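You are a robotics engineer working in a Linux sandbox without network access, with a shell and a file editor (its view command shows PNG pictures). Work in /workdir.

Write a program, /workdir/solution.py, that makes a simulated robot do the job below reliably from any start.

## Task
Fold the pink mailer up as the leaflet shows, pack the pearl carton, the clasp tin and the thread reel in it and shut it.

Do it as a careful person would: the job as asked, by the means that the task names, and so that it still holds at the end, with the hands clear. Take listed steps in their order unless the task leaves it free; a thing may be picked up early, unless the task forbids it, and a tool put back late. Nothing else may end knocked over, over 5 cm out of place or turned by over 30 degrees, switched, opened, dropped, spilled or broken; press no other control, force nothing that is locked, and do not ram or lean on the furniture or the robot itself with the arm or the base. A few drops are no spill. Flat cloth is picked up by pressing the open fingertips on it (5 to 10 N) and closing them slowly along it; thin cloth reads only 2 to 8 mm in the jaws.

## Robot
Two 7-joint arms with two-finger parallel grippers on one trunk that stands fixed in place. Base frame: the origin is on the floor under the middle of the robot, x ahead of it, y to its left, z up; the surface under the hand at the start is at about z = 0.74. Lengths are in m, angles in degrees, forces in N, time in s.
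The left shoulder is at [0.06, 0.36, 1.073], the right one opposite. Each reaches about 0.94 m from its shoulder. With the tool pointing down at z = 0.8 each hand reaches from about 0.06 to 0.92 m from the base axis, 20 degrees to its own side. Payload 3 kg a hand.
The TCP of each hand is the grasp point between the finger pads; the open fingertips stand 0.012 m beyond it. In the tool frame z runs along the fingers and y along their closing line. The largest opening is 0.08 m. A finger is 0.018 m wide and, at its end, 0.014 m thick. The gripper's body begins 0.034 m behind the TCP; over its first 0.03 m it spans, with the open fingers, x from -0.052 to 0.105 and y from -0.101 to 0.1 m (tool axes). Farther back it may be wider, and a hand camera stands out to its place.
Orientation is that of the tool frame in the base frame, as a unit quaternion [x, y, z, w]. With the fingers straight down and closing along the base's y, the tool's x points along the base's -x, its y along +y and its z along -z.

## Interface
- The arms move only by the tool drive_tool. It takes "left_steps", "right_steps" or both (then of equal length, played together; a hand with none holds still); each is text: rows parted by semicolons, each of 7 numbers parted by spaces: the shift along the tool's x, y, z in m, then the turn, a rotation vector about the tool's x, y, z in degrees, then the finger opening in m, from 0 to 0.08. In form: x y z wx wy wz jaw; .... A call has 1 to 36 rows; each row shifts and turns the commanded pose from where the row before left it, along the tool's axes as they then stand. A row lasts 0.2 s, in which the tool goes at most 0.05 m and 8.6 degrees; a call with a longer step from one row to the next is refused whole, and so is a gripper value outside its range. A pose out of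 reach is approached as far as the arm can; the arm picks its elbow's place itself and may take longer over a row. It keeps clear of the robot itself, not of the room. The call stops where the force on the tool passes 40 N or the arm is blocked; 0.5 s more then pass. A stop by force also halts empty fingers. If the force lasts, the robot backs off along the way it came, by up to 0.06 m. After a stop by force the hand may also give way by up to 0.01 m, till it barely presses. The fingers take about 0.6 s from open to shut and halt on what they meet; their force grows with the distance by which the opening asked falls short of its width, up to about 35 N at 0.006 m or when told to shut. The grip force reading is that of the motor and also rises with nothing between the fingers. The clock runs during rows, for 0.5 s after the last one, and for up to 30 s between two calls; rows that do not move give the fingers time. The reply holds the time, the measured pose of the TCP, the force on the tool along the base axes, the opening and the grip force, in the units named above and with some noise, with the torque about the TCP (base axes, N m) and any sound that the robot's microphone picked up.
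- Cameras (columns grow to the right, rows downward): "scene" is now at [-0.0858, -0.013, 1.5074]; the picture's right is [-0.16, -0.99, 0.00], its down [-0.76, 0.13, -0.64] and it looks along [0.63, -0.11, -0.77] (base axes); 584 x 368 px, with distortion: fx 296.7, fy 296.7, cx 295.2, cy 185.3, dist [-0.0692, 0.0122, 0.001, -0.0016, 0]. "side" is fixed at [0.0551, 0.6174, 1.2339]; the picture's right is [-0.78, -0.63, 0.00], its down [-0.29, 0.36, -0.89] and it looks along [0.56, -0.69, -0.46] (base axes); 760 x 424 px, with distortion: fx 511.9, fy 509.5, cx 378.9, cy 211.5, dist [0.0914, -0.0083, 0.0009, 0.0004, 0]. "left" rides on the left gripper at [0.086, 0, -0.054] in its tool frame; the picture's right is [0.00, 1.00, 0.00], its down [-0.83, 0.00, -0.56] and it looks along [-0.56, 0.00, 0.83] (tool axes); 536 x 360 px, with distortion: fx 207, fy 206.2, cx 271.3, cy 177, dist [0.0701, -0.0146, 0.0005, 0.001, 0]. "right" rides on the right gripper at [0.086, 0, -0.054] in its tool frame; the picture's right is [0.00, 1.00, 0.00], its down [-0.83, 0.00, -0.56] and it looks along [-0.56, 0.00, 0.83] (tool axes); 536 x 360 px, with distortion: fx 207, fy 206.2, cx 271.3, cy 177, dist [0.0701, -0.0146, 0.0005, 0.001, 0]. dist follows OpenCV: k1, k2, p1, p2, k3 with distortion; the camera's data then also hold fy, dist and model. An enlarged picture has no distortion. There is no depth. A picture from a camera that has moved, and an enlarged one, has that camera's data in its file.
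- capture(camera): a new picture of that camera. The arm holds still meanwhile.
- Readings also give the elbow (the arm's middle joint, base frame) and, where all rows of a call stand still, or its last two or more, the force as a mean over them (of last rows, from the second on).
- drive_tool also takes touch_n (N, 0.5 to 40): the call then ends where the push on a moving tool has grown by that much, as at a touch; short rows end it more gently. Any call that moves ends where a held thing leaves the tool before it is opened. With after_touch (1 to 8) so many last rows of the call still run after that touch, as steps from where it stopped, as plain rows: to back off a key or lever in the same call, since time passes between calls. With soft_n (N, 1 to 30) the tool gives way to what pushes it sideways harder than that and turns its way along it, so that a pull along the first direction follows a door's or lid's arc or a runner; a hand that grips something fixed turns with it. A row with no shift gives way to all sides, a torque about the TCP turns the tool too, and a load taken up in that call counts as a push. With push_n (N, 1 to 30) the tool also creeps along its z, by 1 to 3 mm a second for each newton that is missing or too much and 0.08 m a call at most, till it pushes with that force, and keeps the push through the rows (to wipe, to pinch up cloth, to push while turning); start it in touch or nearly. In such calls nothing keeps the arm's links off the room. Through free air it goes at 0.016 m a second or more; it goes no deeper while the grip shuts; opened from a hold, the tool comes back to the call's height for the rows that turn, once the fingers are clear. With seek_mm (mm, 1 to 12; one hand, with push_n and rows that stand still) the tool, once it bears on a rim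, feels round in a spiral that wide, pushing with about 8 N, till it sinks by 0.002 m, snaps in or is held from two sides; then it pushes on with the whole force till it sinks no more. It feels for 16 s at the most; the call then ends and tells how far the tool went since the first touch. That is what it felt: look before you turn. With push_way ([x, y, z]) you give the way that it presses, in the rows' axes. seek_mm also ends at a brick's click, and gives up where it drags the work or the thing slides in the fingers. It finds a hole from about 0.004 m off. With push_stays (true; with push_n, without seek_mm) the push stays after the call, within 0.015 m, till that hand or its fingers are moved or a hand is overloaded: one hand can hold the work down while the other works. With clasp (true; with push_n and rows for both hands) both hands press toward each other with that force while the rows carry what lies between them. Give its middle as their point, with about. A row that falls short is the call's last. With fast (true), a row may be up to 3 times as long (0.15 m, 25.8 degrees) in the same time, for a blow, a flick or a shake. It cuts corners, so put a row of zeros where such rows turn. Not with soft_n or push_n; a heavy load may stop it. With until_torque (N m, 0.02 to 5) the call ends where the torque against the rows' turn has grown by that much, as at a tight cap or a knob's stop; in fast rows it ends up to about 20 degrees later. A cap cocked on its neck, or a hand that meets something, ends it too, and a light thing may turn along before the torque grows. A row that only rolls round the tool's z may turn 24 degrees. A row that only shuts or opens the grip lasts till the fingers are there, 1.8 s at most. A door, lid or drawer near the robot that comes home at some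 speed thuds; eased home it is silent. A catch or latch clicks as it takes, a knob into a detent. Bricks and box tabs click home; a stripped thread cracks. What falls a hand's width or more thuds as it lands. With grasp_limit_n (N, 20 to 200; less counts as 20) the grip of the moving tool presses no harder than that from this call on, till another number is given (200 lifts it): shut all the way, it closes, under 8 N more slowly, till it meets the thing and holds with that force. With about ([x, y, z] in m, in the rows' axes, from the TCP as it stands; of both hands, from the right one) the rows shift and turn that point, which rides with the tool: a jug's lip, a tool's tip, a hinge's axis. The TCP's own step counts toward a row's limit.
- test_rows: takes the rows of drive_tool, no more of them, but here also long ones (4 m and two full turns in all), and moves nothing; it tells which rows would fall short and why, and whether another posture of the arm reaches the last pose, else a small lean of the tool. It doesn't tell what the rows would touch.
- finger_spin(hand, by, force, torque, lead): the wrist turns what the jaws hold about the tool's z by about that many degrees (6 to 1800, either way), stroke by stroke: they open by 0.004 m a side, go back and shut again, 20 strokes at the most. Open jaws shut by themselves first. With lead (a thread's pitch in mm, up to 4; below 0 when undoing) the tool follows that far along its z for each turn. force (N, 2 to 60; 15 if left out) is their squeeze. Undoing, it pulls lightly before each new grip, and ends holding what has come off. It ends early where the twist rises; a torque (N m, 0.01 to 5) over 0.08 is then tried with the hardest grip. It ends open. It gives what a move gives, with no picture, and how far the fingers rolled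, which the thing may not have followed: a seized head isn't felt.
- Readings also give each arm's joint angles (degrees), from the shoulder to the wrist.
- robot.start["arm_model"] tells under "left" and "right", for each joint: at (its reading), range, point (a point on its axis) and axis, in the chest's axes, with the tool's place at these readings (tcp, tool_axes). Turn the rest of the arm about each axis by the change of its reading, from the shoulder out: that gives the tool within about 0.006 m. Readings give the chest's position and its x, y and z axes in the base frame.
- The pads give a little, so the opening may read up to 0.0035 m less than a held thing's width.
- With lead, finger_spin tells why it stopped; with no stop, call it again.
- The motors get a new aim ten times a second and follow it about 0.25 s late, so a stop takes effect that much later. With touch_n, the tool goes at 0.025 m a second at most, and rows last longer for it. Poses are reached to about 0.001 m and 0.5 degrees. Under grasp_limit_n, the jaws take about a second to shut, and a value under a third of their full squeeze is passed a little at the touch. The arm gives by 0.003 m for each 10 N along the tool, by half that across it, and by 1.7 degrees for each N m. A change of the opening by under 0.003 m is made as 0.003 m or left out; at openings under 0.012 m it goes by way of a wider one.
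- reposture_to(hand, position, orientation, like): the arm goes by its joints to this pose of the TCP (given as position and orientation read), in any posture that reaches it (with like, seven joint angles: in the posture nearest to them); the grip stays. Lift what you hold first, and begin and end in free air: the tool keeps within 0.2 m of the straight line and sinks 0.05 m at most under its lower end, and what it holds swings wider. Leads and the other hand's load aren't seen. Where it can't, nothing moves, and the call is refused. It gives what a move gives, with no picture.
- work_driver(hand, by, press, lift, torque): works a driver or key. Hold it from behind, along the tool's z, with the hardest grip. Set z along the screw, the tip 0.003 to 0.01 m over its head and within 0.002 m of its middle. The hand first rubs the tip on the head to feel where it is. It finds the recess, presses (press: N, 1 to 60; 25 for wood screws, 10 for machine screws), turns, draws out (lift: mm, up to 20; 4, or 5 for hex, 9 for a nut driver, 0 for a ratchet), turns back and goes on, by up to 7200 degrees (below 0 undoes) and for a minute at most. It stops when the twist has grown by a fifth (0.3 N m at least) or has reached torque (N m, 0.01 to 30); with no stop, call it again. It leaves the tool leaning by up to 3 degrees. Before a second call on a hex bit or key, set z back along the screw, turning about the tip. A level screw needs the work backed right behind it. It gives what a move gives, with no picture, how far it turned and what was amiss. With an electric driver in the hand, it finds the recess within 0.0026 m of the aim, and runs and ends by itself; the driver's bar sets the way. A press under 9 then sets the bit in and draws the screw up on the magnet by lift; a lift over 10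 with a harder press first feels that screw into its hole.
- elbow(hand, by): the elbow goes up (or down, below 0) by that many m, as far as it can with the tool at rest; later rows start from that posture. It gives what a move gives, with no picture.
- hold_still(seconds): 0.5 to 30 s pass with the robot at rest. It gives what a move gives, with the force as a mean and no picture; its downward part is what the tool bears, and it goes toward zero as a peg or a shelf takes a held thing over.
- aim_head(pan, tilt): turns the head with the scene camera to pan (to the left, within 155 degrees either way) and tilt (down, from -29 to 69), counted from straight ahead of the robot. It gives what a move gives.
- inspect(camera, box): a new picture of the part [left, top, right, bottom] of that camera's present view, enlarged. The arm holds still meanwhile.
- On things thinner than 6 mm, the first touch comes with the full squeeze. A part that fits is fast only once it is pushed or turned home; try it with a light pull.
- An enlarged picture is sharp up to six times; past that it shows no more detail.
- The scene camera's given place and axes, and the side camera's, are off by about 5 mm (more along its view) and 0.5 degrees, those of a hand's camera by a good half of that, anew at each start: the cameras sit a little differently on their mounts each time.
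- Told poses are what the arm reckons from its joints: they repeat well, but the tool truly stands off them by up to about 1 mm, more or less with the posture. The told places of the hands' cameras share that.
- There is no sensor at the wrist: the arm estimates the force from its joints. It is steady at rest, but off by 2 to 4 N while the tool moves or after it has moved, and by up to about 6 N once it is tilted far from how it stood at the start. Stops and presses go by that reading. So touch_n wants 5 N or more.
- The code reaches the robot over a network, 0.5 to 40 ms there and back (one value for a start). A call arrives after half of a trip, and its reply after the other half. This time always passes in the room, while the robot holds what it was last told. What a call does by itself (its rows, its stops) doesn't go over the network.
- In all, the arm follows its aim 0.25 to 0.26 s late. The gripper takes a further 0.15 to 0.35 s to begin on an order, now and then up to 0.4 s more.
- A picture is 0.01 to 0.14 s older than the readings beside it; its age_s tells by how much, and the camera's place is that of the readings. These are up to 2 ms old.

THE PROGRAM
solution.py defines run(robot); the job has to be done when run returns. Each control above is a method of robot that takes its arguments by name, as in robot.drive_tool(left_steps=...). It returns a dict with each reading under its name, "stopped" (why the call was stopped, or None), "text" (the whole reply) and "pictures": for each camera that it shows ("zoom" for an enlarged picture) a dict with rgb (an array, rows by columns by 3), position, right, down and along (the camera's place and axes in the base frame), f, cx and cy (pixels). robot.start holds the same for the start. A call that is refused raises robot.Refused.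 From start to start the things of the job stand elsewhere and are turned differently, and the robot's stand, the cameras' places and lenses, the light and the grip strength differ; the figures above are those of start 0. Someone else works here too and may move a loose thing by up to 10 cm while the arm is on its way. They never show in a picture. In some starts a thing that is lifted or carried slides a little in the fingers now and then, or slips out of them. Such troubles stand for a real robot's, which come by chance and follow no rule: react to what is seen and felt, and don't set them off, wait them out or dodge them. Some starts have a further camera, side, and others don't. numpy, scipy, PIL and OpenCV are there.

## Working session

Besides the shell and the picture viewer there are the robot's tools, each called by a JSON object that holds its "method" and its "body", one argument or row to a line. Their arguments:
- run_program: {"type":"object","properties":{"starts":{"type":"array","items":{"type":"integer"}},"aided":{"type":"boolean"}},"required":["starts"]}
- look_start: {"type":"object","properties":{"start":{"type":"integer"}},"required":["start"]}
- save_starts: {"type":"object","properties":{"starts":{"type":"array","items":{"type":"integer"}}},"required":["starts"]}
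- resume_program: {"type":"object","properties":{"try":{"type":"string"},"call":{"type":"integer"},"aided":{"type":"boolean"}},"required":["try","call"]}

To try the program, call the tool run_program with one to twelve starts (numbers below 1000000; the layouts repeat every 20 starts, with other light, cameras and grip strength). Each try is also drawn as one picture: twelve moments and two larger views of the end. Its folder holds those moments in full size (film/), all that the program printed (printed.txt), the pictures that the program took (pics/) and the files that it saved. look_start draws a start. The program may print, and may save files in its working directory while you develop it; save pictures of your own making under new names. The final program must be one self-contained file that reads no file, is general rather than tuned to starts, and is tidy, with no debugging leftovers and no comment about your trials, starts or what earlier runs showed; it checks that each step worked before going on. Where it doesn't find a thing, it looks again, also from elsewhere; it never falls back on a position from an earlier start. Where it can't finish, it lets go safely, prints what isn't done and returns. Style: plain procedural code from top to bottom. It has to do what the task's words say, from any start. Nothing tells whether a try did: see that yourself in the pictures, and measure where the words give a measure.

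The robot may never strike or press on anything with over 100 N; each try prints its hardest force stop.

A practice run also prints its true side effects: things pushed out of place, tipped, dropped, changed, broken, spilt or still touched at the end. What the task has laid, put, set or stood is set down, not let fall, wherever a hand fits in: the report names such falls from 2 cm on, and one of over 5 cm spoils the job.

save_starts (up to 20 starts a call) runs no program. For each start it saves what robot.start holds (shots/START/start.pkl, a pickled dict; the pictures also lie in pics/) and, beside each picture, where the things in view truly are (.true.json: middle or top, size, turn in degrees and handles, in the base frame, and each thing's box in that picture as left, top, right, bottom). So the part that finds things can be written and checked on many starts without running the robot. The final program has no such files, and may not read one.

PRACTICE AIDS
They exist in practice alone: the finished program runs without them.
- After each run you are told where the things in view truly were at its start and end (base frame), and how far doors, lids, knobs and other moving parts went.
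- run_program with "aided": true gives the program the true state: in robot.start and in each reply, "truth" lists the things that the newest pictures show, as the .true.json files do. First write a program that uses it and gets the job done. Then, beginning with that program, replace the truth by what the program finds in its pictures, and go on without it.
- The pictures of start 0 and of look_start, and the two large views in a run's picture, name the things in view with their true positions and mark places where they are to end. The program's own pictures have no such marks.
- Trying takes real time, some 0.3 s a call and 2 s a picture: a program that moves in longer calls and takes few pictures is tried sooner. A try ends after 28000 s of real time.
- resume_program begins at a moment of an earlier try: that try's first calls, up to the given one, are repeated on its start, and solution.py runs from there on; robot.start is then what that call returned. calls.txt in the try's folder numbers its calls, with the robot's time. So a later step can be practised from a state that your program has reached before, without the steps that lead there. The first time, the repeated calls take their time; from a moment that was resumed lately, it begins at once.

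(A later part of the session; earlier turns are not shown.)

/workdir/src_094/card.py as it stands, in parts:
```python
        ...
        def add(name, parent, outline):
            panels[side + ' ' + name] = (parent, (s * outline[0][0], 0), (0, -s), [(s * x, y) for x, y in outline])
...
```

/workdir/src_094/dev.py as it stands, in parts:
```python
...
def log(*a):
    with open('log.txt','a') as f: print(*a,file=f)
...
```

```bash
cd /workdir && for s in 115 101; do echo "#### $s"; awk '/== shut the lid/{f=1} f' runs/099_start$s/log.txt | cut -c1-210 | grep -v '^swing\|^J \|^ELBOW' | head -42; done
```

```text
#### 115
== shut the lid t=904
l12      l[0.9 1.8 148.0] F[-2 -1 5] g67.3 BW=91 L=15 LIW=89 LLW=98 LWT=90 M(1 1 1 y0 t0) RIW=92 RLW=97 RWT=87 TF=112 
l30      l[0.7 -20.2 126.7] F[-1 2 5] g66.6 BW=91 FW=89 L=21 LIW=89 LLW=98 LWT=90 M(0 -0 1 y0 t0) RIW=92 RLW=97 RWT=87 TF=115 
l48      l[-0.1 -35.3 100.5] F[-1 1 4] g66.6 BW=91 FW=89 L=40 LIW=89 LLW=98 LWT=90 M(0 1 1 y0 t0) RIW=92 RLW=97 RWT=87 TF=116 
l56      l[0.6 -39.3 87.1] F[-1 1 6] g67.0 BW=91 FW=89 L=49 LIW=89 LLW=98 LWT=90 M(0 1 1 y0 t0) RIW=92 RLW=97 RWT=87 TF=115 
SABOTAGE ('shut the lid', 'l56') 1
TROUBLE forced ['shut:1399', 'tuck_in:1260']
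abort    l[0.6 -39.3 87.1] F[-1 1 6] g67.0 r[462.0 7.2 240.3] F[-0 -1 -0] g39.6 BW=91 FW=89 L=49 LIW=89 LLW=98 LWT=90 M(0 1 1 y0 t0) RIW=92 RLW=97 RWT=87 TF=115 
LOOK  0.56 [490.5 263.  -88.8] err [ 0.5 -1.  -0.2]
LOOK  0.56 [491.7 263.  -88.9] err [-0.7 -1.  -0.1]
LOOK  0.53 [490.4 263.6 -88.2] err [ 0.6 -1.6 -0.8]
TROUBLE the mailer is not to be made out ['job:1587', 'insist:1534', 'insist:1445', 'is_shut:1410']
abort    l[-357.5 19.1 239.8] F[2 -1 1] g65.9 r[462.4 6.9 239.5] F[-2 -1 1] g39.6 L=24 LLW=98 LWT=90 M(0 5 1 y0 t0) RIW=92 RLW=97 RWT=87 TF=68 
#### 101
== shut the lid t=893
l12      l[-0.0 1.6 148.1] F[0 1 7] g66.1 BW=91 L=15 LIW=89 LLW=98 LWT=90 M(-0 -1 1 y-0 t0) RIW=90 RLW=95 RWT=90 TF=115 
l30      l[0.4 -20.0 126.7] F[1 2 5] g65.9 BW=91 FW=89 L=22 LIW=89 LLW=98 LWT=90 M(-0 0 1 y-0 t0) RIW=90 RLW=95 RWT=90 TF=116 
l48      l[0.2 -35.2 100.3] F[0 1 5] g66.2 BW=91 FW=89 L=41 LIW=89 LLW=98 LWT=90 M(1 1 1 y-0 t0) RIW=90 RLW=95 RWT=90 TF=116 
l56      l[-0.0 -39.1 87.9] F[-0 1 6] g66.1 BW=91 FW=89 L=49 LIW=89 LLW=98 LWT=90 M(1 1 1 y-0 t0) RIW=90 RLW=95 RWT=90 TF=115 
l64      l[-0.1 -41.6 74.3] F[-1 1 6] g66.2 BW=91 FW=89 L=58 LIW=89 LLW=98 LWT=90 M(1 3 1 y-0 t0) RIW=90 RLW=95 RWT=90 TF=113 
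SABOTAGE ('shut the lid', 'l64') 1
TROUBLE forced ['shut:1399', 'tuck_in:1260']
abort    l[-0.1 -41.6 74.3] F[-1 1 6] g66.2 r[400.8 -8.3 240.0] F[1 1 -0] g39.7 BW=91 FW=89 L=58 LIW=89 LLW=98 LWT=90 M(1 3 1 y-0 t0) RIW=90 RLW=95 RWT=90 TF=113 
LOOK  0.59 [501.3 200.5 -87.4] err [-0.3 -0.5 -0.6]
side 32.88368206600738
l12      l[0.5 -41.4 88.9] F[1 -3 5] g65.8 BW=91 FW=89 L=60 LIW=89 LLW=98 LWT=90 M(0 14 1 y0 t0) RIW=90 RLW=94 RWT=90 TF=89 
l30      l[-0.2 -40.2 88.1] F[0 -4 4] g65.8 BW=91 FW=89 L=61 LIW=89 LLW=98 LWT=90 M(0 16 1 y0 t0) RIW=90 RLW=94 RWT=90 TF=88 
l48      l[-0.2 -40.2 88.1] F[0 -4 4] g65.8 BW=91 FW=89 L=61 LIW=89 LLW=98 LWT=90 M(0 16 1 y0 t0) RIW=90 RLW=94 RWT=90 TF=88 
l56      l[-0.2 -40.2 88.0] F[0 -4 4] g65.8 BW=91 FW=89 L=61 LIW=89 LLW=98 LWT=90 M(0 16 1 y0 t0) RIW=90 RLW=94 RWT=90 TF=88 
l64      l[-0.1 -42.2 74.8] F[-0 -2 4] g65.8 BW=91 FW=90 L=68 LLW=98 LWT=90 M(-1 19 1 y0 t0) RIW=90 RLW=94 RWT=90 TF=84 
l80      l[0.2 21.5 73.7] F[1 -1 3] g79.8 BW=91 FW=90 L=80 LIW=89 LLW=98 LWT=90 M(1 16 1 y0 t0) RLW=94 RWT=90 TF=67 
l96      l[0.3 21.2 69.2] F[-2 -2 16] g79.4 BW=91 FW=90 L=85 LIW=89 LLW=98 LWT=90 M(1 16 1 y0 t0) RLW=94 RWT=90 TF=55 
off      l[-0.5 -13.4 79.7] F[1 -1 2] g80.0 BW=91 FW=91 L=73 LIW=89 LLW=98 LWT=90 M(1 -18 1 y0 t0) RLW=94 RWT=90 TF=55 
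down     l[0.1 -14.0 68.1] F[-3 -5 25] g78.7 BW=91 FW=91 L=86 LIW=89 LLW=98 LWT=90 M(1 -18 1 y0 t0) RLW=94 RWT=90 TF=47 
end      l[-120.3 -15.3 151.7] F[3 1 1] g80.0 BW=91 FW=91 L=53 LIW=89 LLW=98 LWT=90 M(2 -22 1 y0 t0) RLW=94 TF=54 
LOOK  0.73 [478.6 197.4 -86.8] err [ 0.4  0.6 -0.2]
side 55.17268090394534
l12      l[0.3 -41.1 87.7] F[-0 -2 2] g65.8 BW=91 FW=91 L=66 LIW=89 LLW=98 LWT=90 M(-0 21 1 y-0 t0) RIW=90 RLW=94 RWT=90 TF=70 
l30      l[0.0 -40.1 86.8] F[2 -2 2] g65.8 BW=91 FW=91 L=66 LIW=89 LLW=98 LWT=90 M(-0 22 1 y-0 t0) RIW=90 RLW=94 RWT=90 TF=70 
l48      l[0.0 -40.1 86.8] F[2 -2 2] g65.8 BW=91 FW=91 L=66 LIW=89 LLW=98 LWT=90 M(-0 22 1 y-0 t0) RIW=90 RLW=94 RWT=90 TF=70 
l56      l[0.0 -40.1 86.8] F[2 -2 2] g65.8 BW=91 FW=91 L=66 LIW=89 LLW=98 LWT=90 M(-0 22 1 y-0 t0) RIW=90 RLW=94 RWT=90 TF=70 
l64      l[0.3 -42.2 74.3] F[-0 0 1] g65.8 FW=91 L=71 LIW=89 LLW=98 LWT=90 M(-0 24 1 y-0 t0) RIW=90 RLW=94 RWT=90 TF=70 
l80      l[-0.3 21.8 73.2] F[0 -2 3] g79.5 BW=91 FW=91 L=82 LIW=89 LLW=98 LWT=90 M(1 20 1 y-0 t0) RLW=94 RWT=90 TF=67 
l96      l[-0.2 21.7 68.9] F[-3 -3 17] g79.0 FW=91 L=86 LIW=89 LLW=98 LWT=90 M(1 20 1 y-0 t0) RIW=90 RLW=94 RWT=90 TF=53 
off      l[-0.4 -13.8 79.2] F[1 1 2] g79.8 BW=91 FW=91 L=75 LIW=89 LLW=98 LWT=90 M(2 -15 1 y2 t0) RLW=94 RWT=90 TF=54 
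down     l[-0.1 -13.3 68.0] F[-5 -5 25] g78.6 BW=91 FW=91 L=87 LIW=89 LLW=98 LWT=90 M(2 -14 1 y2 t0) RLW=94 RWT=90 TF=44 
end      l[-119.7 -15.3 150.8] F[3 -1 1] g79.8 BW=91 FW=91 L=54 LIW=89 LLW=98 LWT=90 M(2 -18 1 y1 t0) RLW=94 TF=54 
LOOK  0.67 [460.9 194.2 -85.3] err [ 0.1 -0.2 -0.7]
side 53.22106171404965
l12      l[-0.1 -40.8 87.6] F[0 -2 1] g65.9 BW=91 FW=91 L=65 LLW=98 LWT=90 M(-0 22 1 y0 t0) RIW=90 RLW=94 RWT=90 TF=70 
l30      l[0.0 -40.1 86.8] F[-1 -2 1] g65.8 BW=91 FW=91 L=66 LLW=98 LWT=90 M(0 23 1 y0 t0) RIW=90 RLW=94 RWT=90 TF=70 
l48      l[0.0 -40.1 86.8] F[-1 -2 1] g65.8 BW=91 FW=91 L=66 LLW=98 LWT=90 M(0 23 1 y0 t0) RIW=90 RLW=94 RWT=90 TF=70 
l56      l[0.0 -40.1 86.8] F[-1 -2 1] g65.8 BW=91 FW=91 L=66 LLW=98 LWT=90 M(0 23 1 y0 t0) RIW=90 RLW=94 RWT=90 TF=70 
l64      l[0.1 -42.1 73.5] F[-0 0 2] g65.9 FW=91 L=72 LIW=89 LLW=98 LWT=90 M(0 25 1 y0 t0) RIW=90 RLW=94 RWT=90 TF=69 
l80      l[0.3 21.1 73.3] F[-1 -1 3] g79.0 FW=91 L=81 LIW=89 LLW=98 LWT=90 M(1 21 1 y0 t0) RIW=90 RLW=94 RWT=90 TF=67 
l96      l[0.2 21.6 69.1] F[-2 -4 18] g78.2 FW=91 L=86 LIW=89 LLW=98 LWT=90 M(1 21 1 y0 t0) RIW=90 RLW=94 RWT=90 TF=53 
```

```bash
cd /workdir && sed -n 1,215p src/sight.py
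```

```text
# Seeing the mailer, the table and the goods

PINK = 0.15
MAILER_SEEN = 0.58
GOOD_SEEN = 0.52
MOUNT_ERROR = {'scene': [0.005, 0.005, 0.008] + [0.009] * 3, 'right': [0.003, 0.003, 0.005] + [0.005] * 3}


def view_of(camera, picture):
    """A picture with its camera's data; its colours are balanced so that the white table is grey."""
    view = SimpleNamespace(camera=camera, rgb=cv2.GaussianBlur(picture['rgb'].astype(np.float32), (0, 0), 0.7),
                           position=np.array(picture['position']), axes=np.array([picture[k] for k in ('right', 'down', 'along')]),
                           f=np.array([picture['f'], picture.get('fy', picture['f'])]), c=np.array([picture['cx'], picture['cy']]),
                           dist=picture.get('dist', [0] * 5))
    table = from_above(view, (0.4, -0.35), (0.7, 0.52), TABLE, 0.005)[0].reshape(-1, 3)
    table = table[table.min(1) > 0]
    white = np.median(table[table[:, 1] >= np.percentile(table[:, 1], 75)], axis=0) if len(table) else np.ones(3)
    view.rgb *= white[1] / white
    return view


def project(view, points, mounts=None):
    """Pixels of points of the base frame, allowing for how the camera truly sits on its mount."""
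    mount = (mounts or S.mounts)[view.camera]
    local = ((points - view.position) @ view.axes.T - mount[:3]) @ Rot.from_rotvec(mount[3:]).as_matrix()
    x, y = np.moveaxis(np.clip(local[..., :2] / np.maximum(local[..., 2:], 0.01), -1.7, 1.7), -1, 0)
    k1, k2, p1, p2, k3 = view.dist
    r2 = x * x + y * y
    gain = 1 + r2 * (k1 + r2 * (k2 + r2 * k3))
    bent = np.stack([x * gain + 2 * p1 * x * y + p2 * (r2 + 2 * x * x), y * gain + p1 * (r2 + 2 * y * y) + 2 * p2 * x * y], -1)
    return bent * view.f + view.c


def look(camera, around=None, radius=0.0):
    """A new picture; of the scene camera, the part round a point is enlarged."""
    if around is None:
        return view_of(camera, S.robot.capture(camera=camera)['pictures'][camera])
    height, width = S.scene.rgb.shape[:2]
    middle = project(S.scene, np.array(around))
    half = S.scene.f[0] * radius / np.linalg.norm(around - S.scene.position) * np.array([1, 0.8])
    box = np.clip([*middle - half, *middle + half], 0, [width, height] * 2)
    return view_of(camera, S.robot.inspect(camera=camera, box=[int(v) for v in box])['pictures']['zoom'])


def hand_view():
    S.now = S.robot.hold_still(seconds=0.5)
    return look('right')


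def turn_head(pan=3, tilt=52):
    S.now = S.robot.aim_head(pan=pan, tilt=tilt)
    S.scene = look('scene')


def sample(image, pixels):
    return cv2.remap(image, *np.moveaxis(pixels.astype(np.float32), -1, 0), cv2.INTER_LINEAR)


def from_above(view, low, high, z, step):
    """The picture laid on a level plane: its colours, and the place of each of them."""
    grid = np.stack(np.meshgrid(np.arange(low[0], high[0], step), np.arange(low[1], high[1], step), z, indexing='ij'), -1)[:, :, 0]
    return sample(view.rgb, project(view, grid)), grid


def pinkness(rgb):
    r, g, b = np.moveaxis(np.log(rgb + 12), -1, 0)
    return np.minimum(r + b - 2 * g, 2 * (r - g))


def placed(box, points):
    return spin(box[2]).apply(points) + [box[0], box[1], TABLE]


def seen_faces(view, box, angles):
    """For each panel, the outline of the face that is turned to the camera, in the terms of `folded`."""
    faces = {}
    for name, (*_, outline) in PANELS.items():
        point, beyond = placed(box, folded(name, [(*outline[0], 0), (*outline[0], 1)], angles))
        faces[name] = np.c_[outline, np.full(len(outline), np.sign((beyond - point) @ (view.position - point)) * CARD / 2)]
    return faces


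def pixels_of(view, flat, box, angles, mounts=None):
    return project(view, placed(box, np.vstack([folded(name, points, angles) for name, points in flat.items()])), mounts)


def shadow(view, box, angles):
    """The pixels that the mailer would cover."""
    mask = np.zeros(view.rgb.shape[:2], np.uint8)
    for name, face in seen_faces(view, box, angles).items():
        cv2.fillPoly(mask, [np.round(pixels_of(view, {name: face}, box, angles)).astype(np.int32)], 1)
    return mask


def rim_of(view, box, angles, reach):
    """Points on the mailer's outline in this view, and where the pink truly ends across the outline at each of them."""
    flat, ahead = {}, {}
    for name, face in seen_faces(view, box, angles).items():
        sides = [(a, b - a, np.linalg.norm(b - a)) for a, b in zip(face, np.roll(face, -1, 0))]
        points = np.array([(a + d * s / n, d / n) for a, d, n in sides for s in np.arange(0.004, n - 0.003, 0.005)])
        flat[name], ahead[name] = points[:, 0], points[:, 0] + 0.001 * points[:, 1]
    pixels = pixels_of(view, flat, box, angles)
    across = (pixels_of(view, ahead, box, angles) - pixels) @ [[0, 1], [-1, 0]]
    across /= np.linalg.norm(across, axis=1, keepdims=True) + 1e-9
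    scale = view.f[0] / ((placed(box, [0, 0, 0.03]) - view.position) @ view.axes[2])
    profile = lambda image, steps: sample(image, pixels[:, None] + across[:, None] * steps[:, None] * scale)
    mask = shadow(view, box, angles).astype(np.float32)
    clearance = np.arange(0.003, 0.0081, 0.001)
    across *= np.where(profile(mask, clearance).sum(1) > profile(mask, -clearance).sum(1), -1, 1)[:, None]
    steps = np.arange(-reach - 0.004, reach + 0.0041, 0.0005)
    colours = profile(view.rgb, steps)
    tint = cv2.blur(colours @ np.float32([1, -2, 1]), (3, 1))
    drop = np.maximum(tint[:, 5:-9] - tint[:, 9:-5], 0)
    pink = pinkness(colours) > PINK
    best = (drop * (pink[:, :-14] & ~pink[:, 14:])).argmax(1)
    weight = drop ** 2 * (np.abs(np.arange(drop.shape[1]) - best[:, None]) <= 4)
    offset = weight @ steps[7:-7] / (weight.sum(1) + 1e-9)
    outer = (profile(mask, clearance).max(1) < 0.5) & (colours.min((1, 2)) > 0)
    found = outer & (best > 0)
    return SimpleNamespace(view=view, flat=flat, outer=outer, found=found, across=across / scale,
                           edge=pixels + across * offset[:, None] * scale)


def misfit_of(rim, box, angles, mounts=None):
    return ((pixels_of(rim.view, rim.flat, box, angles, mounts) - rim.edge) * rim.across).sum(1)[rim.found]


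def fit(views, box, angles, loose=(), cameras=(), reaches=(0.02, 0.012, 0.006, 0.003)):
    """Bring the mailer's outline on to the pink: its place, the loose creases and the mounts of these cameras are fitted."""
    def unpack(x):
        mounts = {name: x[len(x) - 6 * k - 6:][:6] * MOUNT_ERROR[name] for k, name in enumerate(cameras)}
        creases = {name: angles[name] + 10 * v for name, v in zip(loose, x[3:])}
        return box + x[:3] * (0.01, 0.01, 3), {**angles, **creases}, {**S.mounts, **mounts}

    def misfit(x, rims, give):
        errors = np.concatenate([misfit_of(rim, *unpack(x)) for rim in rims]) / give
        return np.r_[errors / np.sqrt(1 + errors ** 2), x * np.r_[[0.01] * 3, [0.2] * len(loose), [1] * 6 * len(cameras)]]
    x = np.zeros(3 + len(loose) + 6 * len(cameras))
    for reach in reaches:
        rims = [rim_of(view, *unpack(x)[:2], reach) for view in views]
        x = least_squares(misfit, x, args=(rims, reach / 3), max_nfev=12).x
        S.mounts = unpack(x)[2]
    box, angles, _ = unpack(x)
    share = min((np.abs(misfit_of(rim, box, angles)) < 0.002).sum() / max(rim.outer.sum(), 1) for rim in rims)
    return box, angles, share


def overlay(view, box, angles, loose=()):
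    """Shift and bend the mailer till it covers most of the pink and least else. This is rough, but finds it from afar."""
    gain = 2.0 * (pinkness(view.rgb) > PINK) - 1

    def unpack(x):
        return box + x[:3] * (0.02, 0.02, 8), {**angles, **{n: angles[n] + 12 * v for n, v in zip(loose, x[3:])}}

    def cost(x):
        return x[3:] @ x[3:] * 20 - gain[shadow(view, *unpack(x)) > 0].sum()
    x = np.zeros(3 + len(loose))
    for size in (1, -0.5):
        simplex = x + size * np.eye(len(x) + 1, len(x), -1)
        x = minimize(cost, x, method='Nelder-Mead', options=dict(initial_simplex=simplex, xatol=0.05, fatol=np.inf, maxfev=250)).x
    return *unpack(x), cost(x)


def locate(view, box, guesses, loose):
    """The mailer's place and angles, from the guess that fits best; and the share of its outline that the picture bears out."""
    rough = [overlay(view, overlay(view, box, angles)[0], angles, loose) for angles in guesses]
    box, angles, _ = min(rough, key=lambda found: found[2])
    return fit([view], box, angles, loose, () if S.calibrated else [view.camera], (0.008, 0.005, 0.003))


def match(mask, grid, outlines, yaws, margin):
    """The place and heading at which these outlines cover most of a mask, with least of it just outside them; and how well."""
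    step = grid[0, 1, 1] - grid[0, 0, 1]
    half, wide = int((max(np.abs(o).max() for o in outlines) * 1.2 + margin) / step), 2 * round(margin / step) + 1
    best = (None, -np.inf)
    for yaw in yaws:
        stencil = np.zeros((2 * half + 1,) * 2, np.float32)
        for outline in outlines:
            corners = spin(yaw).apply(np.c_[outline, np.zeros(len(outline))])[:, 1::-1]
            cv2.fillPoly(stencil, [np.round(16 * (corners / step + half)).astype(np.int32)], 1, shift=4)
        kernel = (2 * stencil - cv2.dilate(stencil, cv2.getStructuringElement(cv2.MORPH_ELLIPSE, (wide, wide)))) / stencil.sum()
        score = cv2.filter2D(mask.astype(np.float32), -1, kernel, borderType=cv2.BORDER_CONSTANT)
        if score.max() > best[1]:
            best = np.array([*grid.reshape(-1, 3)[score.argmax(), :2], yaw]), score.max()
    return best


def search_blank(view):
    """Where on the table the flat blank lies, roughly."""
    rgb, grid = from_above(view, (0, -0.55), (1.1, 0.8), TABLE + CARD, 0.006)
    return match(pinkness(rgb) > PINK, grid, [panel[3] for panel in PANELS.values()], range(-180, 180, 4), 0.018)[0]


def find_edge(view):
    """How far ahead the table's front edge runs: where, coming from the table, its white ends."""
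    rgb, grid = from_above(view, (0.15, -0.3), (0.52, 0.45), TABLE, 0.002)
    light = np.log(rgb.min(2) + 12)
    rise = np.clip(light[3:] - light[:-3], 0, 0.25).mean(1)
    row = np.flatnonzero(rise > 0.5 * rise.max())[-1]
    row += rise[row - 3:row + 1].argmax() - 3
    return grid[row, 0, 0] + 0.003


def colour_of(name, rgb, grey=0.08):
    """Where a picture has the colour of this good, be it ever so pale with glare: purple, teal or (the tin) none to speak of."""
    r, g, b = np.moveaxis(np.log(rgb + 12), -1, 0)
    return {'pearl carton': (r - g > 0.05) & (b - g > 0.55 * (r - g)), 'thread reel': (g - r > 0.08) & (b - g < 0.6 * (g - r)),
            'clasp tin': (np.abs(r - g) < grey) & (rgb.min(2) > 0)}[name]


def edge_field(rgb):
    """For each pixel, the doubled direction of the edge there as a complex number; its length goes to 1 with the contrast."""
    light = np.log(rgb + 12)
```

```bash
cd /workdir && for d in runs/09[0-9]_start*; do [ -f $d/log.txt ] && python3 - $d <<'E'
import sys,re
d=sys.argv[1]; out=[]; g=[]
for l in open(d+'/log.txt'):
    if l.startswith('== close'): g=[]; side=l.split()[3]
    if l.startswith('squeeze'):
        m=re.search(r' %s\[[^\]]*\] F\[[^\]]*\] g([\d.]+)'%side[0],l); g.append(m.group(1) if m else '?')
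    if l.startswith('CLICKS'): out.append(side[0]+':'+','.join(g)+' c'+l.split()[1])
if out: print(d[5:],' | '.join(out))
E
done; sed -n 215,290p src/sight.py
```

```text
093_start42 r:9.6 c2 | l:9.2 c2
093_start43 r:9.7 c2 | l:17.2,12.9,12.5,12.1,10.1 c2
093_start44 r:10.0 c2 | l:10.0 c2
093_start45 r:13.8,10.3 c2 | l:13.1,9.2 c2
093_start48 r:10.5 c2 | l:13.9,12.0,10.3 c2
093_start49 r:9.2 c2 | l:9.6 c2
093_start51 r:9.3 c2 | l:9.6 c2
093_start54 r:9.5 c2 | l:16.4,9.5 c2
093_start56 r:9.6 c2 | l:9.6 c2
093_start57 r:11.6,9.6 c2 | l:9.6 c2
093_start58 r:10.0 c2 | l:9.5 c2
093_start59 r:10.1 c2 | l:10.1 c2
095_start80 r:9.6 c2 | l:18.0,9.9 c2
095_start81 r:9.7 c2 | l:9.4 c2
095_start82 r:9.6 c2 | l:9.6 c2
095_start93 r:9.9 c2 | l:9.6 c2
096_start100 r:11.2 c2 | l:14.3,12.6,10.1 c2
096_start101 r:9.4 c2 | l:12.3,9.3 c2
096_start108 r:9.6 c2 | l:10.0 c2
096_start113 r:9.9 c2 | l:9.5 c2
096_start115 r:13.7,11.2,9.4 c2 | l:19.8,14.8,9.7 c2
096_start116 r:17.2,12.5,10.6 c2 | l:19.1,11.9,9.2 c2
097_start100 r:10.1 c2 | l:9.5 c2
097_start101 r:9.6 c2 | l:15.8,9.4 c2
097_start108 r:9.6 c2 | l:12.8,10.4 c2
097_start113 r:9.4 c2 | l:9.4 c2
097_start115 r:15.1,13.0,10.4 c2 | l:19.8,15.1,9.4 c2
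097_start116 r:15.5,9.6 c2 | l:19.1,9.2 c2
099_start100 r:9.5 c2 | l:14.7,9.8 c2
099_start101 r:9.4 c2 | l:9.6 c2
099_start108 r:9.6 c2 | l:9.2 c2
099_start113 r:9.5 c2 | l:9.5 c2
099_start115 r:14.0,12.6,10.1 c2 | l:19.4,12.6,9.4 c2
099_start116 r:16.8,12.2,9.9 c2 | l:19.5,9.2 c2
    light = np.log(rgb + 12)
    slope = cv2.Sobel(light, -1, 0, 1, scale=0.125) + 1j * cv2.Sobel(light, -1, 1, 0, scale=0.125)
    return (slope ** 2).sum(2) / ((np.abs(slope) ** 2).sum(2) + 0.05 ** 2)


def outlines_of(name, yaw):
    """Points along the edges on a good's top as complex numbers, and the doubled direction across the edge at each."""
    if name == 'pearl carton':
        long, short = np.arange(-0.0375, 0.0376, 0.0005), np.arange(-0.025, 0.0251, 0.0005)
        points = np.r_[long - 0.025j, 0.0375 + 1j * short, 0.025j - long, -0.0375 - 1j * short]
        across = np.tile(np.r_[-np.ones(len(long)), np.ones(len(short))], 2)
        return points * np.exp(1j * np.radians(yaw)), across * np.exp(2j * np.radians(yaw))
    ring = np.exp(1j * np.radians(np.arange(360)))
    radii = (0.0245, 0.02) if name == 'clasp tin' else (0.024,)
    return np.concatenate([r * ring for r in radii]), np.tile(ring ** 2, len(radii))


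def find_good(view, name, around, radius, step=0.002):
    """The middle of a good's top and its heading, told by its edges and its colour; None if it is not to be seen."""
    low, high = np.subtract(around[:2], radius), np.add(around[:2], radius)
    rgb, grid = from_above(view, low, high, TABLE + BOARD + GOODS[name].height, step / 2)
    rgb, grid = cv2.GaussianBlur(rgb, (0, 0), 0.6)[::2, ::2], grid[::2, ::2].reshape(-1, 3)
    edges, colour = edge_field(rgb), colour_of(name, rgb).astype(np.float32)
    half, found, best = int(0.05 / step), None, GOOD_SEEN
    for yaw in range(0, 180, 4) if name == 'pearl carton' else [0]:
        points, across = outlines_of(name, yaw)
        cells = np.round(np.c_[points.imag, points.real] / step).astype(np.int32) + half
        line, face = np.zeros((2 * half + 1,) * 2, complex), np.zeros((2 * half + 1,) * 2, np.float32)
        np.add.at(line, (cells[:, 1], cells[:, 0]), across / len(across))
        cv2.fillConvexPoly(face, cv2.convexHull(cells), 1)
        sharp = sum(cv2.filter2D(part(edges).copy(), -1, part(line).copy()) for part in (np.real, np.imag))
        score = sharp * np.clip(2 * cv2.filter2D(colour, -1, face / face.sum()) - 0.4, 0, 1)
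        if score.max() > best:
            found, best, S.eye = np.array([*grid[score.argmax(), :2], yaw]), score.max(), view.position
    note(best)
    return found


def board_under(places):
    """Points all over the board, on which the goods stand in a row."""
    points = np.array([place[:2] for place in places])
    along = np.linalg.svd(points - points.mean(0))[2][0]
    board = [*points.mean(0), np.degrees(np.arctan2(*along[::-1]))]
    return placed(board, [(x, y, 0) for x in np.linspace(-0.135, 0.135, 15) for y in np.linspace(-0.065, 0.065, 8)])[:, :2]


def mailer_view(radius=0.3):
    return look('scene', to_base((0, 0.04, 0.04)), radius)


def mailer_views():
    """One picture after another to find the mailer in: from the head, with the head turned, and from the hand."""
    yield mailer_view()
    turn_head(14, 48)
    wider = mailer_view(0.42)
    turn_head()
    yield wider
    swing('right', pose((0.45, 0.1, TABLE + 0.34), -135))
    above = hand_view()
    park()
    yield above


def find_mailer(expected=None, loose=()):
    """With the hands aside, see where the mailer is, whether it has changed as expected, and how these creases stand."""
    park()
    guesses = [{**S.angles, **expected}, S.angles] if expected else [S.angles]
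    was_flat = max(S.angles.values()) < 10
    for view in mailer_views():
        box, angles, share = locate(view, search_blank(view) if was_flat else S.box, guesses, loose)
        compare('', box, share, angles, loose)
        if share > MAILER_SEEN:
            S.box, S.angles = box, angles
            return angles
    raise Trouble('the mailer is not to be made out')Traceback (most recent call last):
  File "<stdin>", line 6, in <module>
NameError: name 'side' is not defined. Did you mean: 'slice'?
Traceback (most recent call last):
  File "<stdin>", line 6, in <module>
NameError: name 'side' is not defined. Did you mean: 'slice'?
Traceback (most recent call last):
  File "<stdin>", line 6, in <module>
NameError: name 'side' is not defined. Did you mean: 'slice'?
Traceback (most recent call last):
  File "<stdin>", line 6, in <module>
NameError: name 'side' is not defined. Did you mean: 'slice'?
```

```bash
cd /workdir && cat src/motion.py src/card.py
```

```text
"""Fold the pink mailer up, pack the pearl carton, the clasp tin and the thread reel in it, and shut it.

Lengths are in m and angles in degrees. S holds all that is known: the newest readings (now), each hand's
pose (aim), the mailer's place and heading (box), the angles of its creases (angles), the goods' places
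and the place of the camera that last saw one of them (eye).
"""
import re
from types import SimpleNamespace

import cv2
import numpy as np
from scipy.optimize import least_squares, minimize
from scipy.spatial.transform import Rotation as Rot

TABLE = 0.74
CARD = 0.003
TIP = 0.012
HALF = 0.0087
HANDS = ('left', 'right')
SHOULDER = {'left': np.array([0.06, 0.36]), 'right': np.array([0.06, -0.36])}
SIDE = {'left': -1, 'right': 1}
MIDDLE_HEADING = {'left': -240, 'right': -90}
PARKED = {'left': (0.5, 0.62, 0.98), 'right': (0.5, -0.2, 0.98)}
ELBOW_LIMIT = -0.385
S = SimpleNamespace()


class Trouble(Exception):
    """A step has not gone as it should."""


# Poses and moves

def sd(a):
    return np.sin(np.radians(a))


def cd(a):
    return np.cos(np.radians(a))


def wrap(a):
    return (a + 180) % 360 - 180


def spin(yaw):
    return Rot.from_euler('z', yaw, degrees=True)


def to_base(p):
    """Mailer frame (origin under the base's middle, x to the right wall, y to the lid) to base frame."""
    return np.array([S.box[0], S.box[1], TABLE]) + spin(S.box[2]).apply(p)


def to_box(p):
    return spin(-S.box[2]).apply(np.asarray(p) - [S.box[0], S.box[1], TABLE])


def turn_of(angles):
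    """Tool turn from the heading of its camera side, its lean to that side and its lean to its +y side."""
    az, tx, ty = angles
    return Rot.from_euler('ZYX', [az, tx, 180 + ty], degrees=True)


def angles_of(turn, near):
    az, tx, ty = turn.as_euler('ZYX', degrees=True)
    return np.array([near + wrap(az - near), tx, wrap(ty - 180)])


def pose(point, az, tx=0, ty=0, jaw=0.0, on=(0, 0)):
    """Pose that brings the fingertips' point `on` (tool x, y) to a point of the base frame."""
    return SimpleNamespace(p=np.array(point, float), a=np.array([az, tx, ty], float), jaw=jaw,
                           on=np.array([on[0], on[1], on[2] if len(on) > 2 else TIP]))


def at(point, az, tx=0, ty=0, jaw=0.0, on=(0, 0)):
    """The same, with point and heading in the mailer's frame."""
    return pose(to_base(point), az + S.box[2], tx, ty, jaw, on)


def tcp_of(q):
    turn = turn_of(q.a)
    return q.p - turn.apply(q.on), turn


def measured(hand):
    return np.array(S.now[hand + '_position']), Rot.from_quat(S.now[hand + '_orientation'])


def felt(hand):
    """Where the point of the last pose truly stands, in the base frame."""
    p, turn = measured(hand)
    return p + turn.apply(S.aim[hand].on)


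def gap(hand):
    return S.now[hand + '_finger_gap']


def resync(hand):
    p, turn = measured(hand)
    old = S.aim[hand]
    S.aim[hand] = pose(p + turn.apply(old.on), *angles_of(turn, old.a[0]), old.jaw, old.on)


def shifted(hand, by=(0, 0, 0), jaw=None):
    """The hand's present pose, shifted in the mailer's frame."""
    q = S.aim[hand]
    return pose(q.p + spin(S.box[2]).apply(by), *q.a, q.jaw if jaw is None else jaw, q.on)


def at_height(hand, z):
    return shifted(hand, (0, 0, TABLE + z - S.aim[hand].p[2]))


def turned(q, about, by):
    """A pose turned about a point of the mailer's frame, by a rotation vector (degrees) in that frame."""
    turn, centre = Rot.from_rotvec(spin(S.box[2]).apply(by), degrees=True), to_base(about)
    return pose(centre + turn.apply(q.p - centre), *angles_of(turn * turn_of(q.a), q.a[0]), q.jaw, q.on)


def seen_from(q, on):
    return pose(q.p + turn_of(q.a).apply(on - q.on), *q.a, q.jaw, on)


def unwound(hand, q):
    """The same pose, with its heading counted so that this arm's wrist can turn to it."""
    middle = MIDDLE_HEADING[hand]
    return pose(q.p, middle + wrap(q.a[0] - middle), *q.a[1:], q.jaw, q.on)


def between(a, b, f):
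    return pose(a.p + (b.p - a.p) * f, *(a.a + (b.a - a.a) * f), a.jaw + (b.jaw - a.jaw) * f, b.on)


def rows_of(a, poses):
    rows = []
    p, turn = tcp_of(a)
    for q in poses:
        p2, turn2 = tcp_of(q)
        step = [*turn.inv().apply(p2 - p), *(turn.inv() * turn2).as_rotvec(degrees=True), np.clip(q.jaw, 0, 0.08)]
        rows.append(' '.join('%.6f' % v for v in step))
        p, turn = p2, turn2
    return ';'.join(rows)


def go(ways, v=0.03, w=7, rest=0, slack=0.011, **options):
    """Drive one or both hands through their lists of poses; v (m) and w (degrees) are the most per row."""
    ways = {h: way if isinstance(way, list) else [way] for h, way in ways.items()}
    last = {h: S.aim[h] for h in ways}
    plan = {h: [] for h in ways}
    for i in range(max(map(len, ways.values()))):
        goal = {h: unwound(h, way[min(i, len(way) - 1)]) for h, way in ways.items()}
        last = {h: seen_from(last[h], goal[h].on) for h in ways}
        n = max(max(np.linalg.norm(goal[h].p - last[h].p) / v, np.abs(goal[h].a - last[h].a).sum() / w) for h in ways)
        n = int(n + 0.999) or 1
        for h in ways:
            plan[h] += [between(last[h], goal[h], k / n) for k in range(1, n + 1)]
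        last = goal
    for h in ways:
        plan[h] += [last[h]] * rest
    while plan[h]:
        play(plan, slack, options)


def play(plan, slack, options):
    """Send the first rows of a plan and strike them from it. Card that yields in the jaws stops a call, but does no harm."""
    S.now = S.robot.drive_tool(**{h + '_steps': rows_of(S.aim[h], way[:36]) for h, way in plan.items()}, **options)
    S.clicks += S.now['text'].count('click')
    stopped, rows = S.now['stopped'], max(map(len, plan.values()))
    if stopped and 'left the tool' in stopped and not S.carrying:
        done = min(int(re.search(r'row (\d+)', stopped + ' row 1')[1]), rows - 1)
        for h in HANDS:
            plan[h] = plan.get(h, [S.aim[h]] * rows)[done:]
            resync(h)
        return
    short = [line for line in S.now['text'].split('\n') if 'out of reach' in line]
    for h, way in plan.items():
        S.aim[h], plan[h] = way[:36][-1], way[36:]
        if np.linalg.norm(felt(h) - S.aim[h].p) > slack:
            short.append('the %s hand fell short' % h)
    if stopped or short:
        for h in HANDS if stopped else plan:
            resync(h)
        raise Trouble(stopped or short[0])


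def bear(hand, force):
    """Lower the hand till it presses with about this force."""
    for _ in range(3):
        missing = force - S.now[hand + '_contact_force'][2]
        if missing > 1.5:
            go({hand: shifted(hand, (0, 0, -min(missing / 3000, 0.006)))}, v=0.002, rest=3, slack=0.02)


def trim(*hands):
    """In free air, draw the reckoned pose toward the measured one, so that small errors don't add up."""
    for hand in hands:
        S.aim[hand].p += 0.5 * (felt(hand) - S.aim[hand].p)


def travel(ways, **options):
    go(ways, **options)
    trim(*ways)


def arm_at(hand, joints):
    """Where the joints' axes and the tool stand at these joint angles."""
    model = S.model[hand]
    turn, shift, points = np.eye(3), np.array(S.now['chest position']), []
    for point, axis, angle in zip(model['point'], model['axis'], np.radians(np.subtract(joints, model['at']))):
        points.append(turn @ point + shift)
        turn = turn @ Rot.from_rotvec(np.multiply(axis, angle)).as_matrix()
        shift = points[-1] - turn @ point
    return np.array(points), turn @ model['tcp'] + shift, Rot.from_matrix(turn @ np.transpose(model['tool_axes']))


def posture(hand, q, wide):
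    """Joint angles for a pose, with the elbow swung outward by about `wide` degrees, but off the wall at the right."""
    p, turn = tcp_of(q)
    low, high = np.transpose(S.model[hand]['range'])

    def misfit(joints):
        points, tcp, axes = arm_at(hand, joints)
        span, elbow = points[4] - points[0], points[3] - points[0]
        out = np.cross(span, [0, 0, 1]) / np.linalg.norm(span[:2])
        swivel = np.degrees(np.arctan2(SIDE[hand] * elbow @ out, elbow @ np.cross(out, span) / np.linalg.norm(span)))
        ease = (swivel - wide) / 15, joints[4] / 45, joints[2] / 200, 200 * max(ELBOW_LIMIT - points[3, 1], 0)
        return [*(tcp - p) * 500, *(axes * turn.inv()).as_rotvec() * 100, *ease]

    bearing = np.degrees(np.arctan2(*(p[:2] - SHOULDER[hand])[::-1]))
    guess = [SIDE[hand] * bearing - wide, 25, wide, 130, 0, 40, SIDE[hand] * (bearing - q.a[0] - 180)]
    return least_squares(misfit, np.clip(guess, low + 10, high - 10), bounds=(low + 8, high - 8)).x


def swing(hand, q, wide=20):
    """Go through free air by the joints, and arrive with the elbow clear of the other arm and the wrist unwound."""
    q = unwound(hand, q)
    p, turn = tcp_of(q)
    for more in (0, -20, 20, None):
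        if more is None:
            raise Trouble('the %s arm finds no way' % hand)
        try:
            like = posture(hand, q, wide + more).tolist()
            S.now = S.robot.reposture_to(hand=hand, position=p.tolist(), orientation=turn.as_quat().tolist(), like=like)
            break
        except S.robot.Refused:
            log('REFUSED', hand, np.round(like))
            continue
    S.aim[hand] = pose(q.p, *q.a, S.aim[hand].jaw, q.on)
    if S.now['stopped'] or np.linalg.norm(felt(hand) - q.p) > 0.006:
        resync(hand)
        raise Trouble(S.now['stopped'] or 'the %s arm did not get there' % hand)


def reach(hand, q, wide=20):
    """Swing to a pose near the mailer, coming from the hand's own side."""
    swing(hand, pose(q.p + (0, -0.14 * SIDE[hand], 0.02), *q.a, q.jaw, q.on), wide)
    swing(hand, q, wide)


def is_at(hand, point):
    return np.linalg.norm(S.aim[hand].p - point) < 0.02


def park(*hands):
    for hand in hands or HANDS:
        if not is_at(hand, PARKED[hand]):
            swing(hand, pose(PARKED[hand], MIDDLE_HEADING[hand]))


def check_pinch(hand, thickness=CARD):
    if not thickness - 0.002 < gap(hand) < thickness + 0.005:
        raise Trouble('the %s hand has missed the card' % hand)


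def withdraw():
    """Let go of the card, and draw the hands back along their fingers, up and aside."""
    for hand in HANDS:
        resync(hand)
        q = S.aim[hand]
        q.jaw = max(gap(hand), 0.03) * (gap(hand) > 0.001)
        back = q.p + turn_of(q.a).apply((0, 0, -0.07))
        way = [q.p] * 5 + [back, back + (0, 0, 0.03), back + (0, -0.08 * SIDE[hand], 0.04)]
        try:
            if not is_at(hand, PARKED[hand]):
                go({hand: [pose(p, *q.a, q.jaw, q.on) for p in way]}, v=0.012, slack=0.05)
        except Trouble as why:
            print('On the way out: %s' % why)


def begin(robot):
    S.robot, S.now, S.model = robot, robot.start, robot.start['arm_model']
    S.angles, S.front_bend, S.latched, S.clicks = dict.fromkeys(PANELS, 0), 0, set(), 0
    S.places, S.carrying, S.calibrated = {}, False, False
    S.mounts = {'scene': np.zeros(6), 'right': np.zeros(6)}
    S.aim = {h: pose((0, 0, 0), -180, jaw=gap(h)) for h in HANDS}
    for h in HANDS:
        resync(h)


# The mailer as a model: panels that turn about their creases

def mirrored(half):
    return half + [(-x, y) for x, y in reversed(half)]


def blank_panels():
    """The blank: for each panel its parent, a point and the axis of its crease, and its outline when flat."""
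    front = [(0.0848, -0.054), (0.0848, -0.117), (0.011, -0.117), (0.006, -0.107)]
    ear = [(0.0848, 0.058), (0.1345, 0.058), (0.1345, 0.099), (0.11, 0.115), (0.0848, 0.115)]
    panels = {'base': (None, None, None, mirrored([(0.088, -0.054), (0.088, 0.054)])),
              'front': ('base', (0, -0.054), (-1, 0), mirrored(front)),
              'back': ('base', (0, 0.054), (1, 0), mirrored([(0.0848, 0.054), (0.0848, 0.117)])),
              'lid': ('back', (0, 0.117), (1, 0), mirrored([(0.077, 0.117), (0.077, 0.2216)])),
              'tuck': ('lid', (0, 0.2216), (1, 0), mirrored([(0.072, 0.2216), (0.072, 0.26), (0.066, 0.273), (0.054, 0.278)]))}
    for side, s in SIDE.items():
        def add(name, parent, outline):
            panels[side + ' ' + name] = (parent, (s * outline[0][0], 0), (0, -s), [(s * x, y) for x, y in outline])
        add('outer', 'base', [(0.088, -0.054), (0.1512, -0.054), (0.1512, 0.054), (0.088, 0.054)])
        add('top', side + ' outer', [(0.1512, -0.051), (0.1582, -0.051), (0.1582, 0.051), (0.1512, 0.051)])
        add('inner', side + ' top', [(0.1582, -0.05), (0.2175, -0.05), (0.2175, 0.05), (0.1582, 0.05)])
        add('wing', 'lid', [(0.077, 0.12), (0.1305, 0.163), (0.1305, 0.195), (0.077, 0.218)])
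        for wall, k in (('front', -1), ('back', 1)):
            add(wall + ' ear', wall, [(x, k * y) for x, y in ear])
    return panels


PANELS = blank_panels()


def folded(name, points, angles):
    """Where points of a panel (flat x, y and maybe the way out of its outer face) stand when the creases are at these angles."""
    points = np.atleast_2d(np.array(points, float))
    points = np.c_[points[:, :2], -points[:, 2] if points.shape[1] > 2 else np.zeros(len(points))]
    while name != 'base':
        parent, crease, axis, _ = PANELS[name]
        turn = Rot.from_rotvec(np.multiply([*axis, 0], angles.get(name, 0)), degrees=True)
        points, name = turn.apply(points - [*crease, 0]) + [*crease, 0], parent
    return points + [0, 0, CARD / 2]
```

```bash
cd /workdir && for d in runs/09[0-9]_start*; do [ -f $d/log.txt ] && python3 - $d <<'E'
import sys,re
d=sys.argv[1]; out=[]; seen=set()
for l in open(d+'/log.txt'):
    t=l.split()[0] if l.split() else ''
    if t=='SABOTAGE' and 'shut' in l: break
    if t in('l12','l56','l64','l80') and t not in seen:
        seen.add(t); m=re.search(r'M\((\S+) (\S+)',l); L=re.search(r' L=(\d+)',l); T=re.search(r'TF=(\d+)',l)
        out.append('%s y%s L%s T%s'%(t,m and m[2],L and L[1],T and T[1]))
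if len(out)>2: print(d[5:],' | '.join(out))
E
done; grep -n "def sided" -A12 src/*.py; grep -n "def moved" -A6 src/*.py; grep -n "S.tries" src/*.py
```

```text
090_start0 l12 y-0 L17 T111 | l56 y2 L50 T116 | l64 y3 L59 T115 | l80 y2 L75 T101
090_start13 l12 y-2 L21 T116 | l56 y1 L49 T115 | l64 y1 L58 T115 | l80 y-1 L75 T101
092_start21 l12 y-2 L15 T115 | l56 y0 L48 T117 | l64 y-0 L56 T117 | l80 y-1 L74 T102
092_start26 l12 y-2 L17 T115 | l56 y1 L48 T115 | l64 y2 L57 T115 | l80 y1 L75 T101
092_start27 l12 y-0 L14 T114 | l56 y-0 L47 T118 | l64 y1 L55 T118 | l80 y-0 L71 T103
092_start32 l12 y2 L15 T110 | l56 y1 L50 T115 | l64 y2 L59 T113 | l80 y2 L75 T101
092_start35 l12 y-2 L16 T115 | l56 y1 L50 T115 | l64 y2 L58 T114 | l80 y1 L76 T101
093_start42 l12 y-0 L18 T114 | l56 y1 L49 T115 | l64 y1 L58 T115 | l80 y-0 L75 T102
093_start43 l12 y-1 L14 T112 | l56 y0 L48 T117 | l64 y1 L57 T116 | l80 y0 L74 T102
093_start44 l12 y-2 L15 T116 | l56 y0 L48 T117 | l64 y1 L56 T116 | l80 y0 L74 T102
093_start45 l12 y0 L14 T111 | l56 y2 L48 T115 | l64 y2 L57 T114 | l80 y1 L75 T101
093_start48 l12 y-1 L16 T114 | l56 y2 L49 T115 | l64 y3 L58 T114 | l80 y2 L75 T101
093_start49 l12 y-0 L14 T113 | l56 y-0 L48 T118 | l64 y1 L56 T117 | l80 y-1 L74 T102
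093_start51 l12 y-2 L14 T116 | l56 y-0 L48 T118 | l64 y-0 L56 T118 | l80 y-1 L72 T103
093_start54 l12 y0 L16 T114 | l56 y2 L49 T116 | l64 y4 L58 T114 | l80 y2 L76 T101
093_start56 l12 y0 L15 T113 | l56 y2 L50 T115 | l64 y3 L59 T113 | l80 y2 L75 T101
093_start57 l12 y-0 L15 T112 | l56 y2 L49 T115 | l64 y3 L58 T114 | l80 y2 L75 T101
093_start58 l12 y-0 L14 T112 | l56 y2 L48 T116 | l64 y5 L57 T113 | l80 y4 L76 T101
093_start59 l12 y-1 L16 T113 | l56 y2 L48 T116 | l64 y2 L56 T115 | l80 y-0 L72 T103
095_start81 l12 y-1 L19 T116 | l56 y2 L51 T115 | l64 y2 L60 T114 | l80 y2 L76 T101
096_start101 l12 y-1 L16 T113 | l56 y1 L48 T116 | l64 y1 L57 T116 | l80 y0 L74 T102
096_start108 l12 y1 L15 T112 | l56 y2 L49 T116 | l64 y3 L58 T114 | l80 y2 L75 T101
096_start113 l12 y-2 L18 T116 | l56 y3 L50 T115 | l64 y4 L58 T114 | l80 y2 L74 T102
096_start115 l12 y1 L15 T111 | l56 y2 L48 T115 | l64 y3 L57 T114 | l80 y1 L74 T102
097_start113 l12 y-1 L18 T116 | l56 y3 L49 T115 | l64 y3 L57 T115
099_start101 l12 y-1 L15 T115 | l56 y1 L49 T115 | l64 y3 L58 T113
099_start116 l12 y-2 L16 T114 | l56 y1 L49 T116 | l64 y1 L57 T115
src/ears.py:9:def sided(hand, point, az, tx=0, ty=0, jaw=0.0, on=(0, 0)):
src/ears.py-10-    """A pose that is given for the right hand at the right side; mirrored for the left hand."""
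src/ears.py-11-    s = SIDE[hand]
src/ears.py-12-    return at((s * point[0], point[1], point[2]), 90 + s * (az - 90), tx, s * ty, jaw, (on[0], s * on[1], *on[2:]))
src/ears.py-13-
src/ears.py-14-
src/ears.py-15-def moved(q, hand, out, y, z):
src/ears.py-16-    """A pose shifted out to the hand's own side, toward the lid and up."""
src/ears.py-17-    return pose(q.p + spin(S.box[2]).apply((SIDE[hand] * out, y, z)), *q.a, q.jaw, q.on)
src/ears.py-18-
src/ears.py-19-
src/ears.py-20-def touching(hand, panel, spot, angles, az, tx=0, ty=0, jaw=0.0, clear=0.0):
src/ears.py-21-    """The fingertips' foremost corner on a spot of a panel's outer face (given for the right side)."""
src/ears.py:15:def moved(q, hand, out, y, z):
src/ears.py-16-    """A pose shifted out to the hand's own side, toward the lid and up."""
src/ears.py-17-    return pose(q.p + spin(S.box[2]).apply((SIDE[hand] * out, y, z)), *q.a, q.jaw, q.on)
src/ears.py-18-
src/ears.py-19-
src/ears.py-20-def touching(hand, panel, spot, angles, az, tx=0, ty=0, jaw=0.0, clear=0.0):
src/ears.py-21-    """The fingertips' foremost corner on a spot of a panel's outer face (given for the right side)."""
src/main.py:152:        S.tries = tries
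src/pack.py:30:    heading = -150 + wrap(2 * (yaw + 150)) / 2 if name == 'pearl carton' else -225 + 45 * (S.tries % 3)
```

```bash
cd /workdir && for s in 100 113 108 116; do echo "#### $s"; awk '/SABOTAGE/{f=1} f' runs/099_start$s/log.txt | grep -E '^(side|l12|l64|l80|LOOK|TROUBLE)' | sed -E 's/(BW|FW|LIW|LLW|LWT|RIW|RLW|RWT)=[0-9]+ //g' | cut -c1-150 | head -9; done; ls runs/099_start115/pics | tail -14
```

```text
#### 100
TROUBLE forced ['shut:1399', 'tuck_in:1260']
LOOK  0.66 [488.5 199.4 -89.3] err [0.5 0.6 0.3]
side 8.271659983348405
l12      l[0.7 1.6 148.3] F[-0 -1 5] g66.5 L=18 M(-1 0 1 y0 t0) TF=113 
l64      l[0.8 -41.3 74.7] F[1 1 4] g66.5 L=56 M(0 1 1 y0 t0) TF=116 
l80      l[0.6 22.6 74.2] F[0 0 5] g79.8 L=74 M(0 -1 1 y0 t0) TF=102 
LOOK  0.81 [487.2 198.8 -88.9] err [ 0.8  0.2 -0.1]
side 90.66626219222921
#### 113
TROUBLE forced ['shut:1399', 'tuck_in:1260']
LOOK  0.84 [499.6 206.3 -90.2] err [-0.6 -1.3  0.2]
side 22.191235990793576
l12      l[0.8 -36.8 100.6] F[0 -1 6] g65.9 L=44 M(1 2 1 y0 t0) TF=112 
l64      l[0.6 -41.8 73.7] F[-0 -2 6] g65.9 L=60 M(1 5 1 y0 t0) TF=110 
l80      l[0.9 22.0 73.5] F[1 2 4] g77.6 L=76 M(1 2 1 y0 t0) TF=101 
LOOK  0.79 [504.2 205.8 -89.9] err [-1.2 -0.8 -0.1]
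side 90.75099634549211
#### 108
TROUBLE forced ['shut:1399', 'tuck_in:1260']
LOOK  0.61 [529.6 197.4 -88.6] err [ 0.4  0.6 -0.4]
side 27.385500273644347
l12      l[0.7 -40.6 93.6] F[-1 -1 4] g64.8 L=54 M(1 7 1 y1 t0) TF=101 
l64      l[0.1 -42.8 73.9] F[0 -0 4] g65.2 L=67 M(-0 14 1 y-0 t0) TF=92 
l80      l[0.3 21.6 73.6] F[-2 0 2] g78.4 L=80 M(1 12 1 y-0 t0) TF=68 
LOOK  0.76 [502.3 194.3 -88.1] err [0.7 0.7 0.1]
side 53.24442096979815
l12      l[0.5 -41.4 87.0] F[-0 -1 -0] g66.0 L=66 M(0 21 1 y0 t0) TF=72 
#### 116
TROUBLE forced ['shut:1399', 'tuck_in:1260']
LOOK  0.58 [505.7 211.  -88.4] err [-1.7 -2.   0.4]
LOOK  0.56 [506.9 212.1 -88.7] err [-2.9 -3.1  0.7]
LOOK  0.75 [505.4 210.6 -88.4] err [-1.4 -1.6  0.4]
side 32.52485927823085
l12      l[0.8 -41.0 88.1] F[1 -2 3] g66.3 L=59 M(2 12 1 y0 t0) TF=95 
l64      l[0.4 -41.7 74.3] F[1 -1 2] g66.3 L=67 M(1 16 1 y0 t0) TF=91 
l80      l[0.7 21.8 74.1] F[-0 -1 4] g79.2 L=79 M(2 12 1 y0 t0) TF=68 
LOOK  0.66 [478.8 207.1 -86.1] err [-0.8 -2.1  0.1]
439_zoom.json
439_zoom.png
442_zoom.json
442_zoom.png
444_scene.json
444_scene.png
445_zoom.json
445_zoom.png
447_scene.json
447_scene.png
450_right.json
450_right.png
452_zoom.json
452_zoom.png
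```

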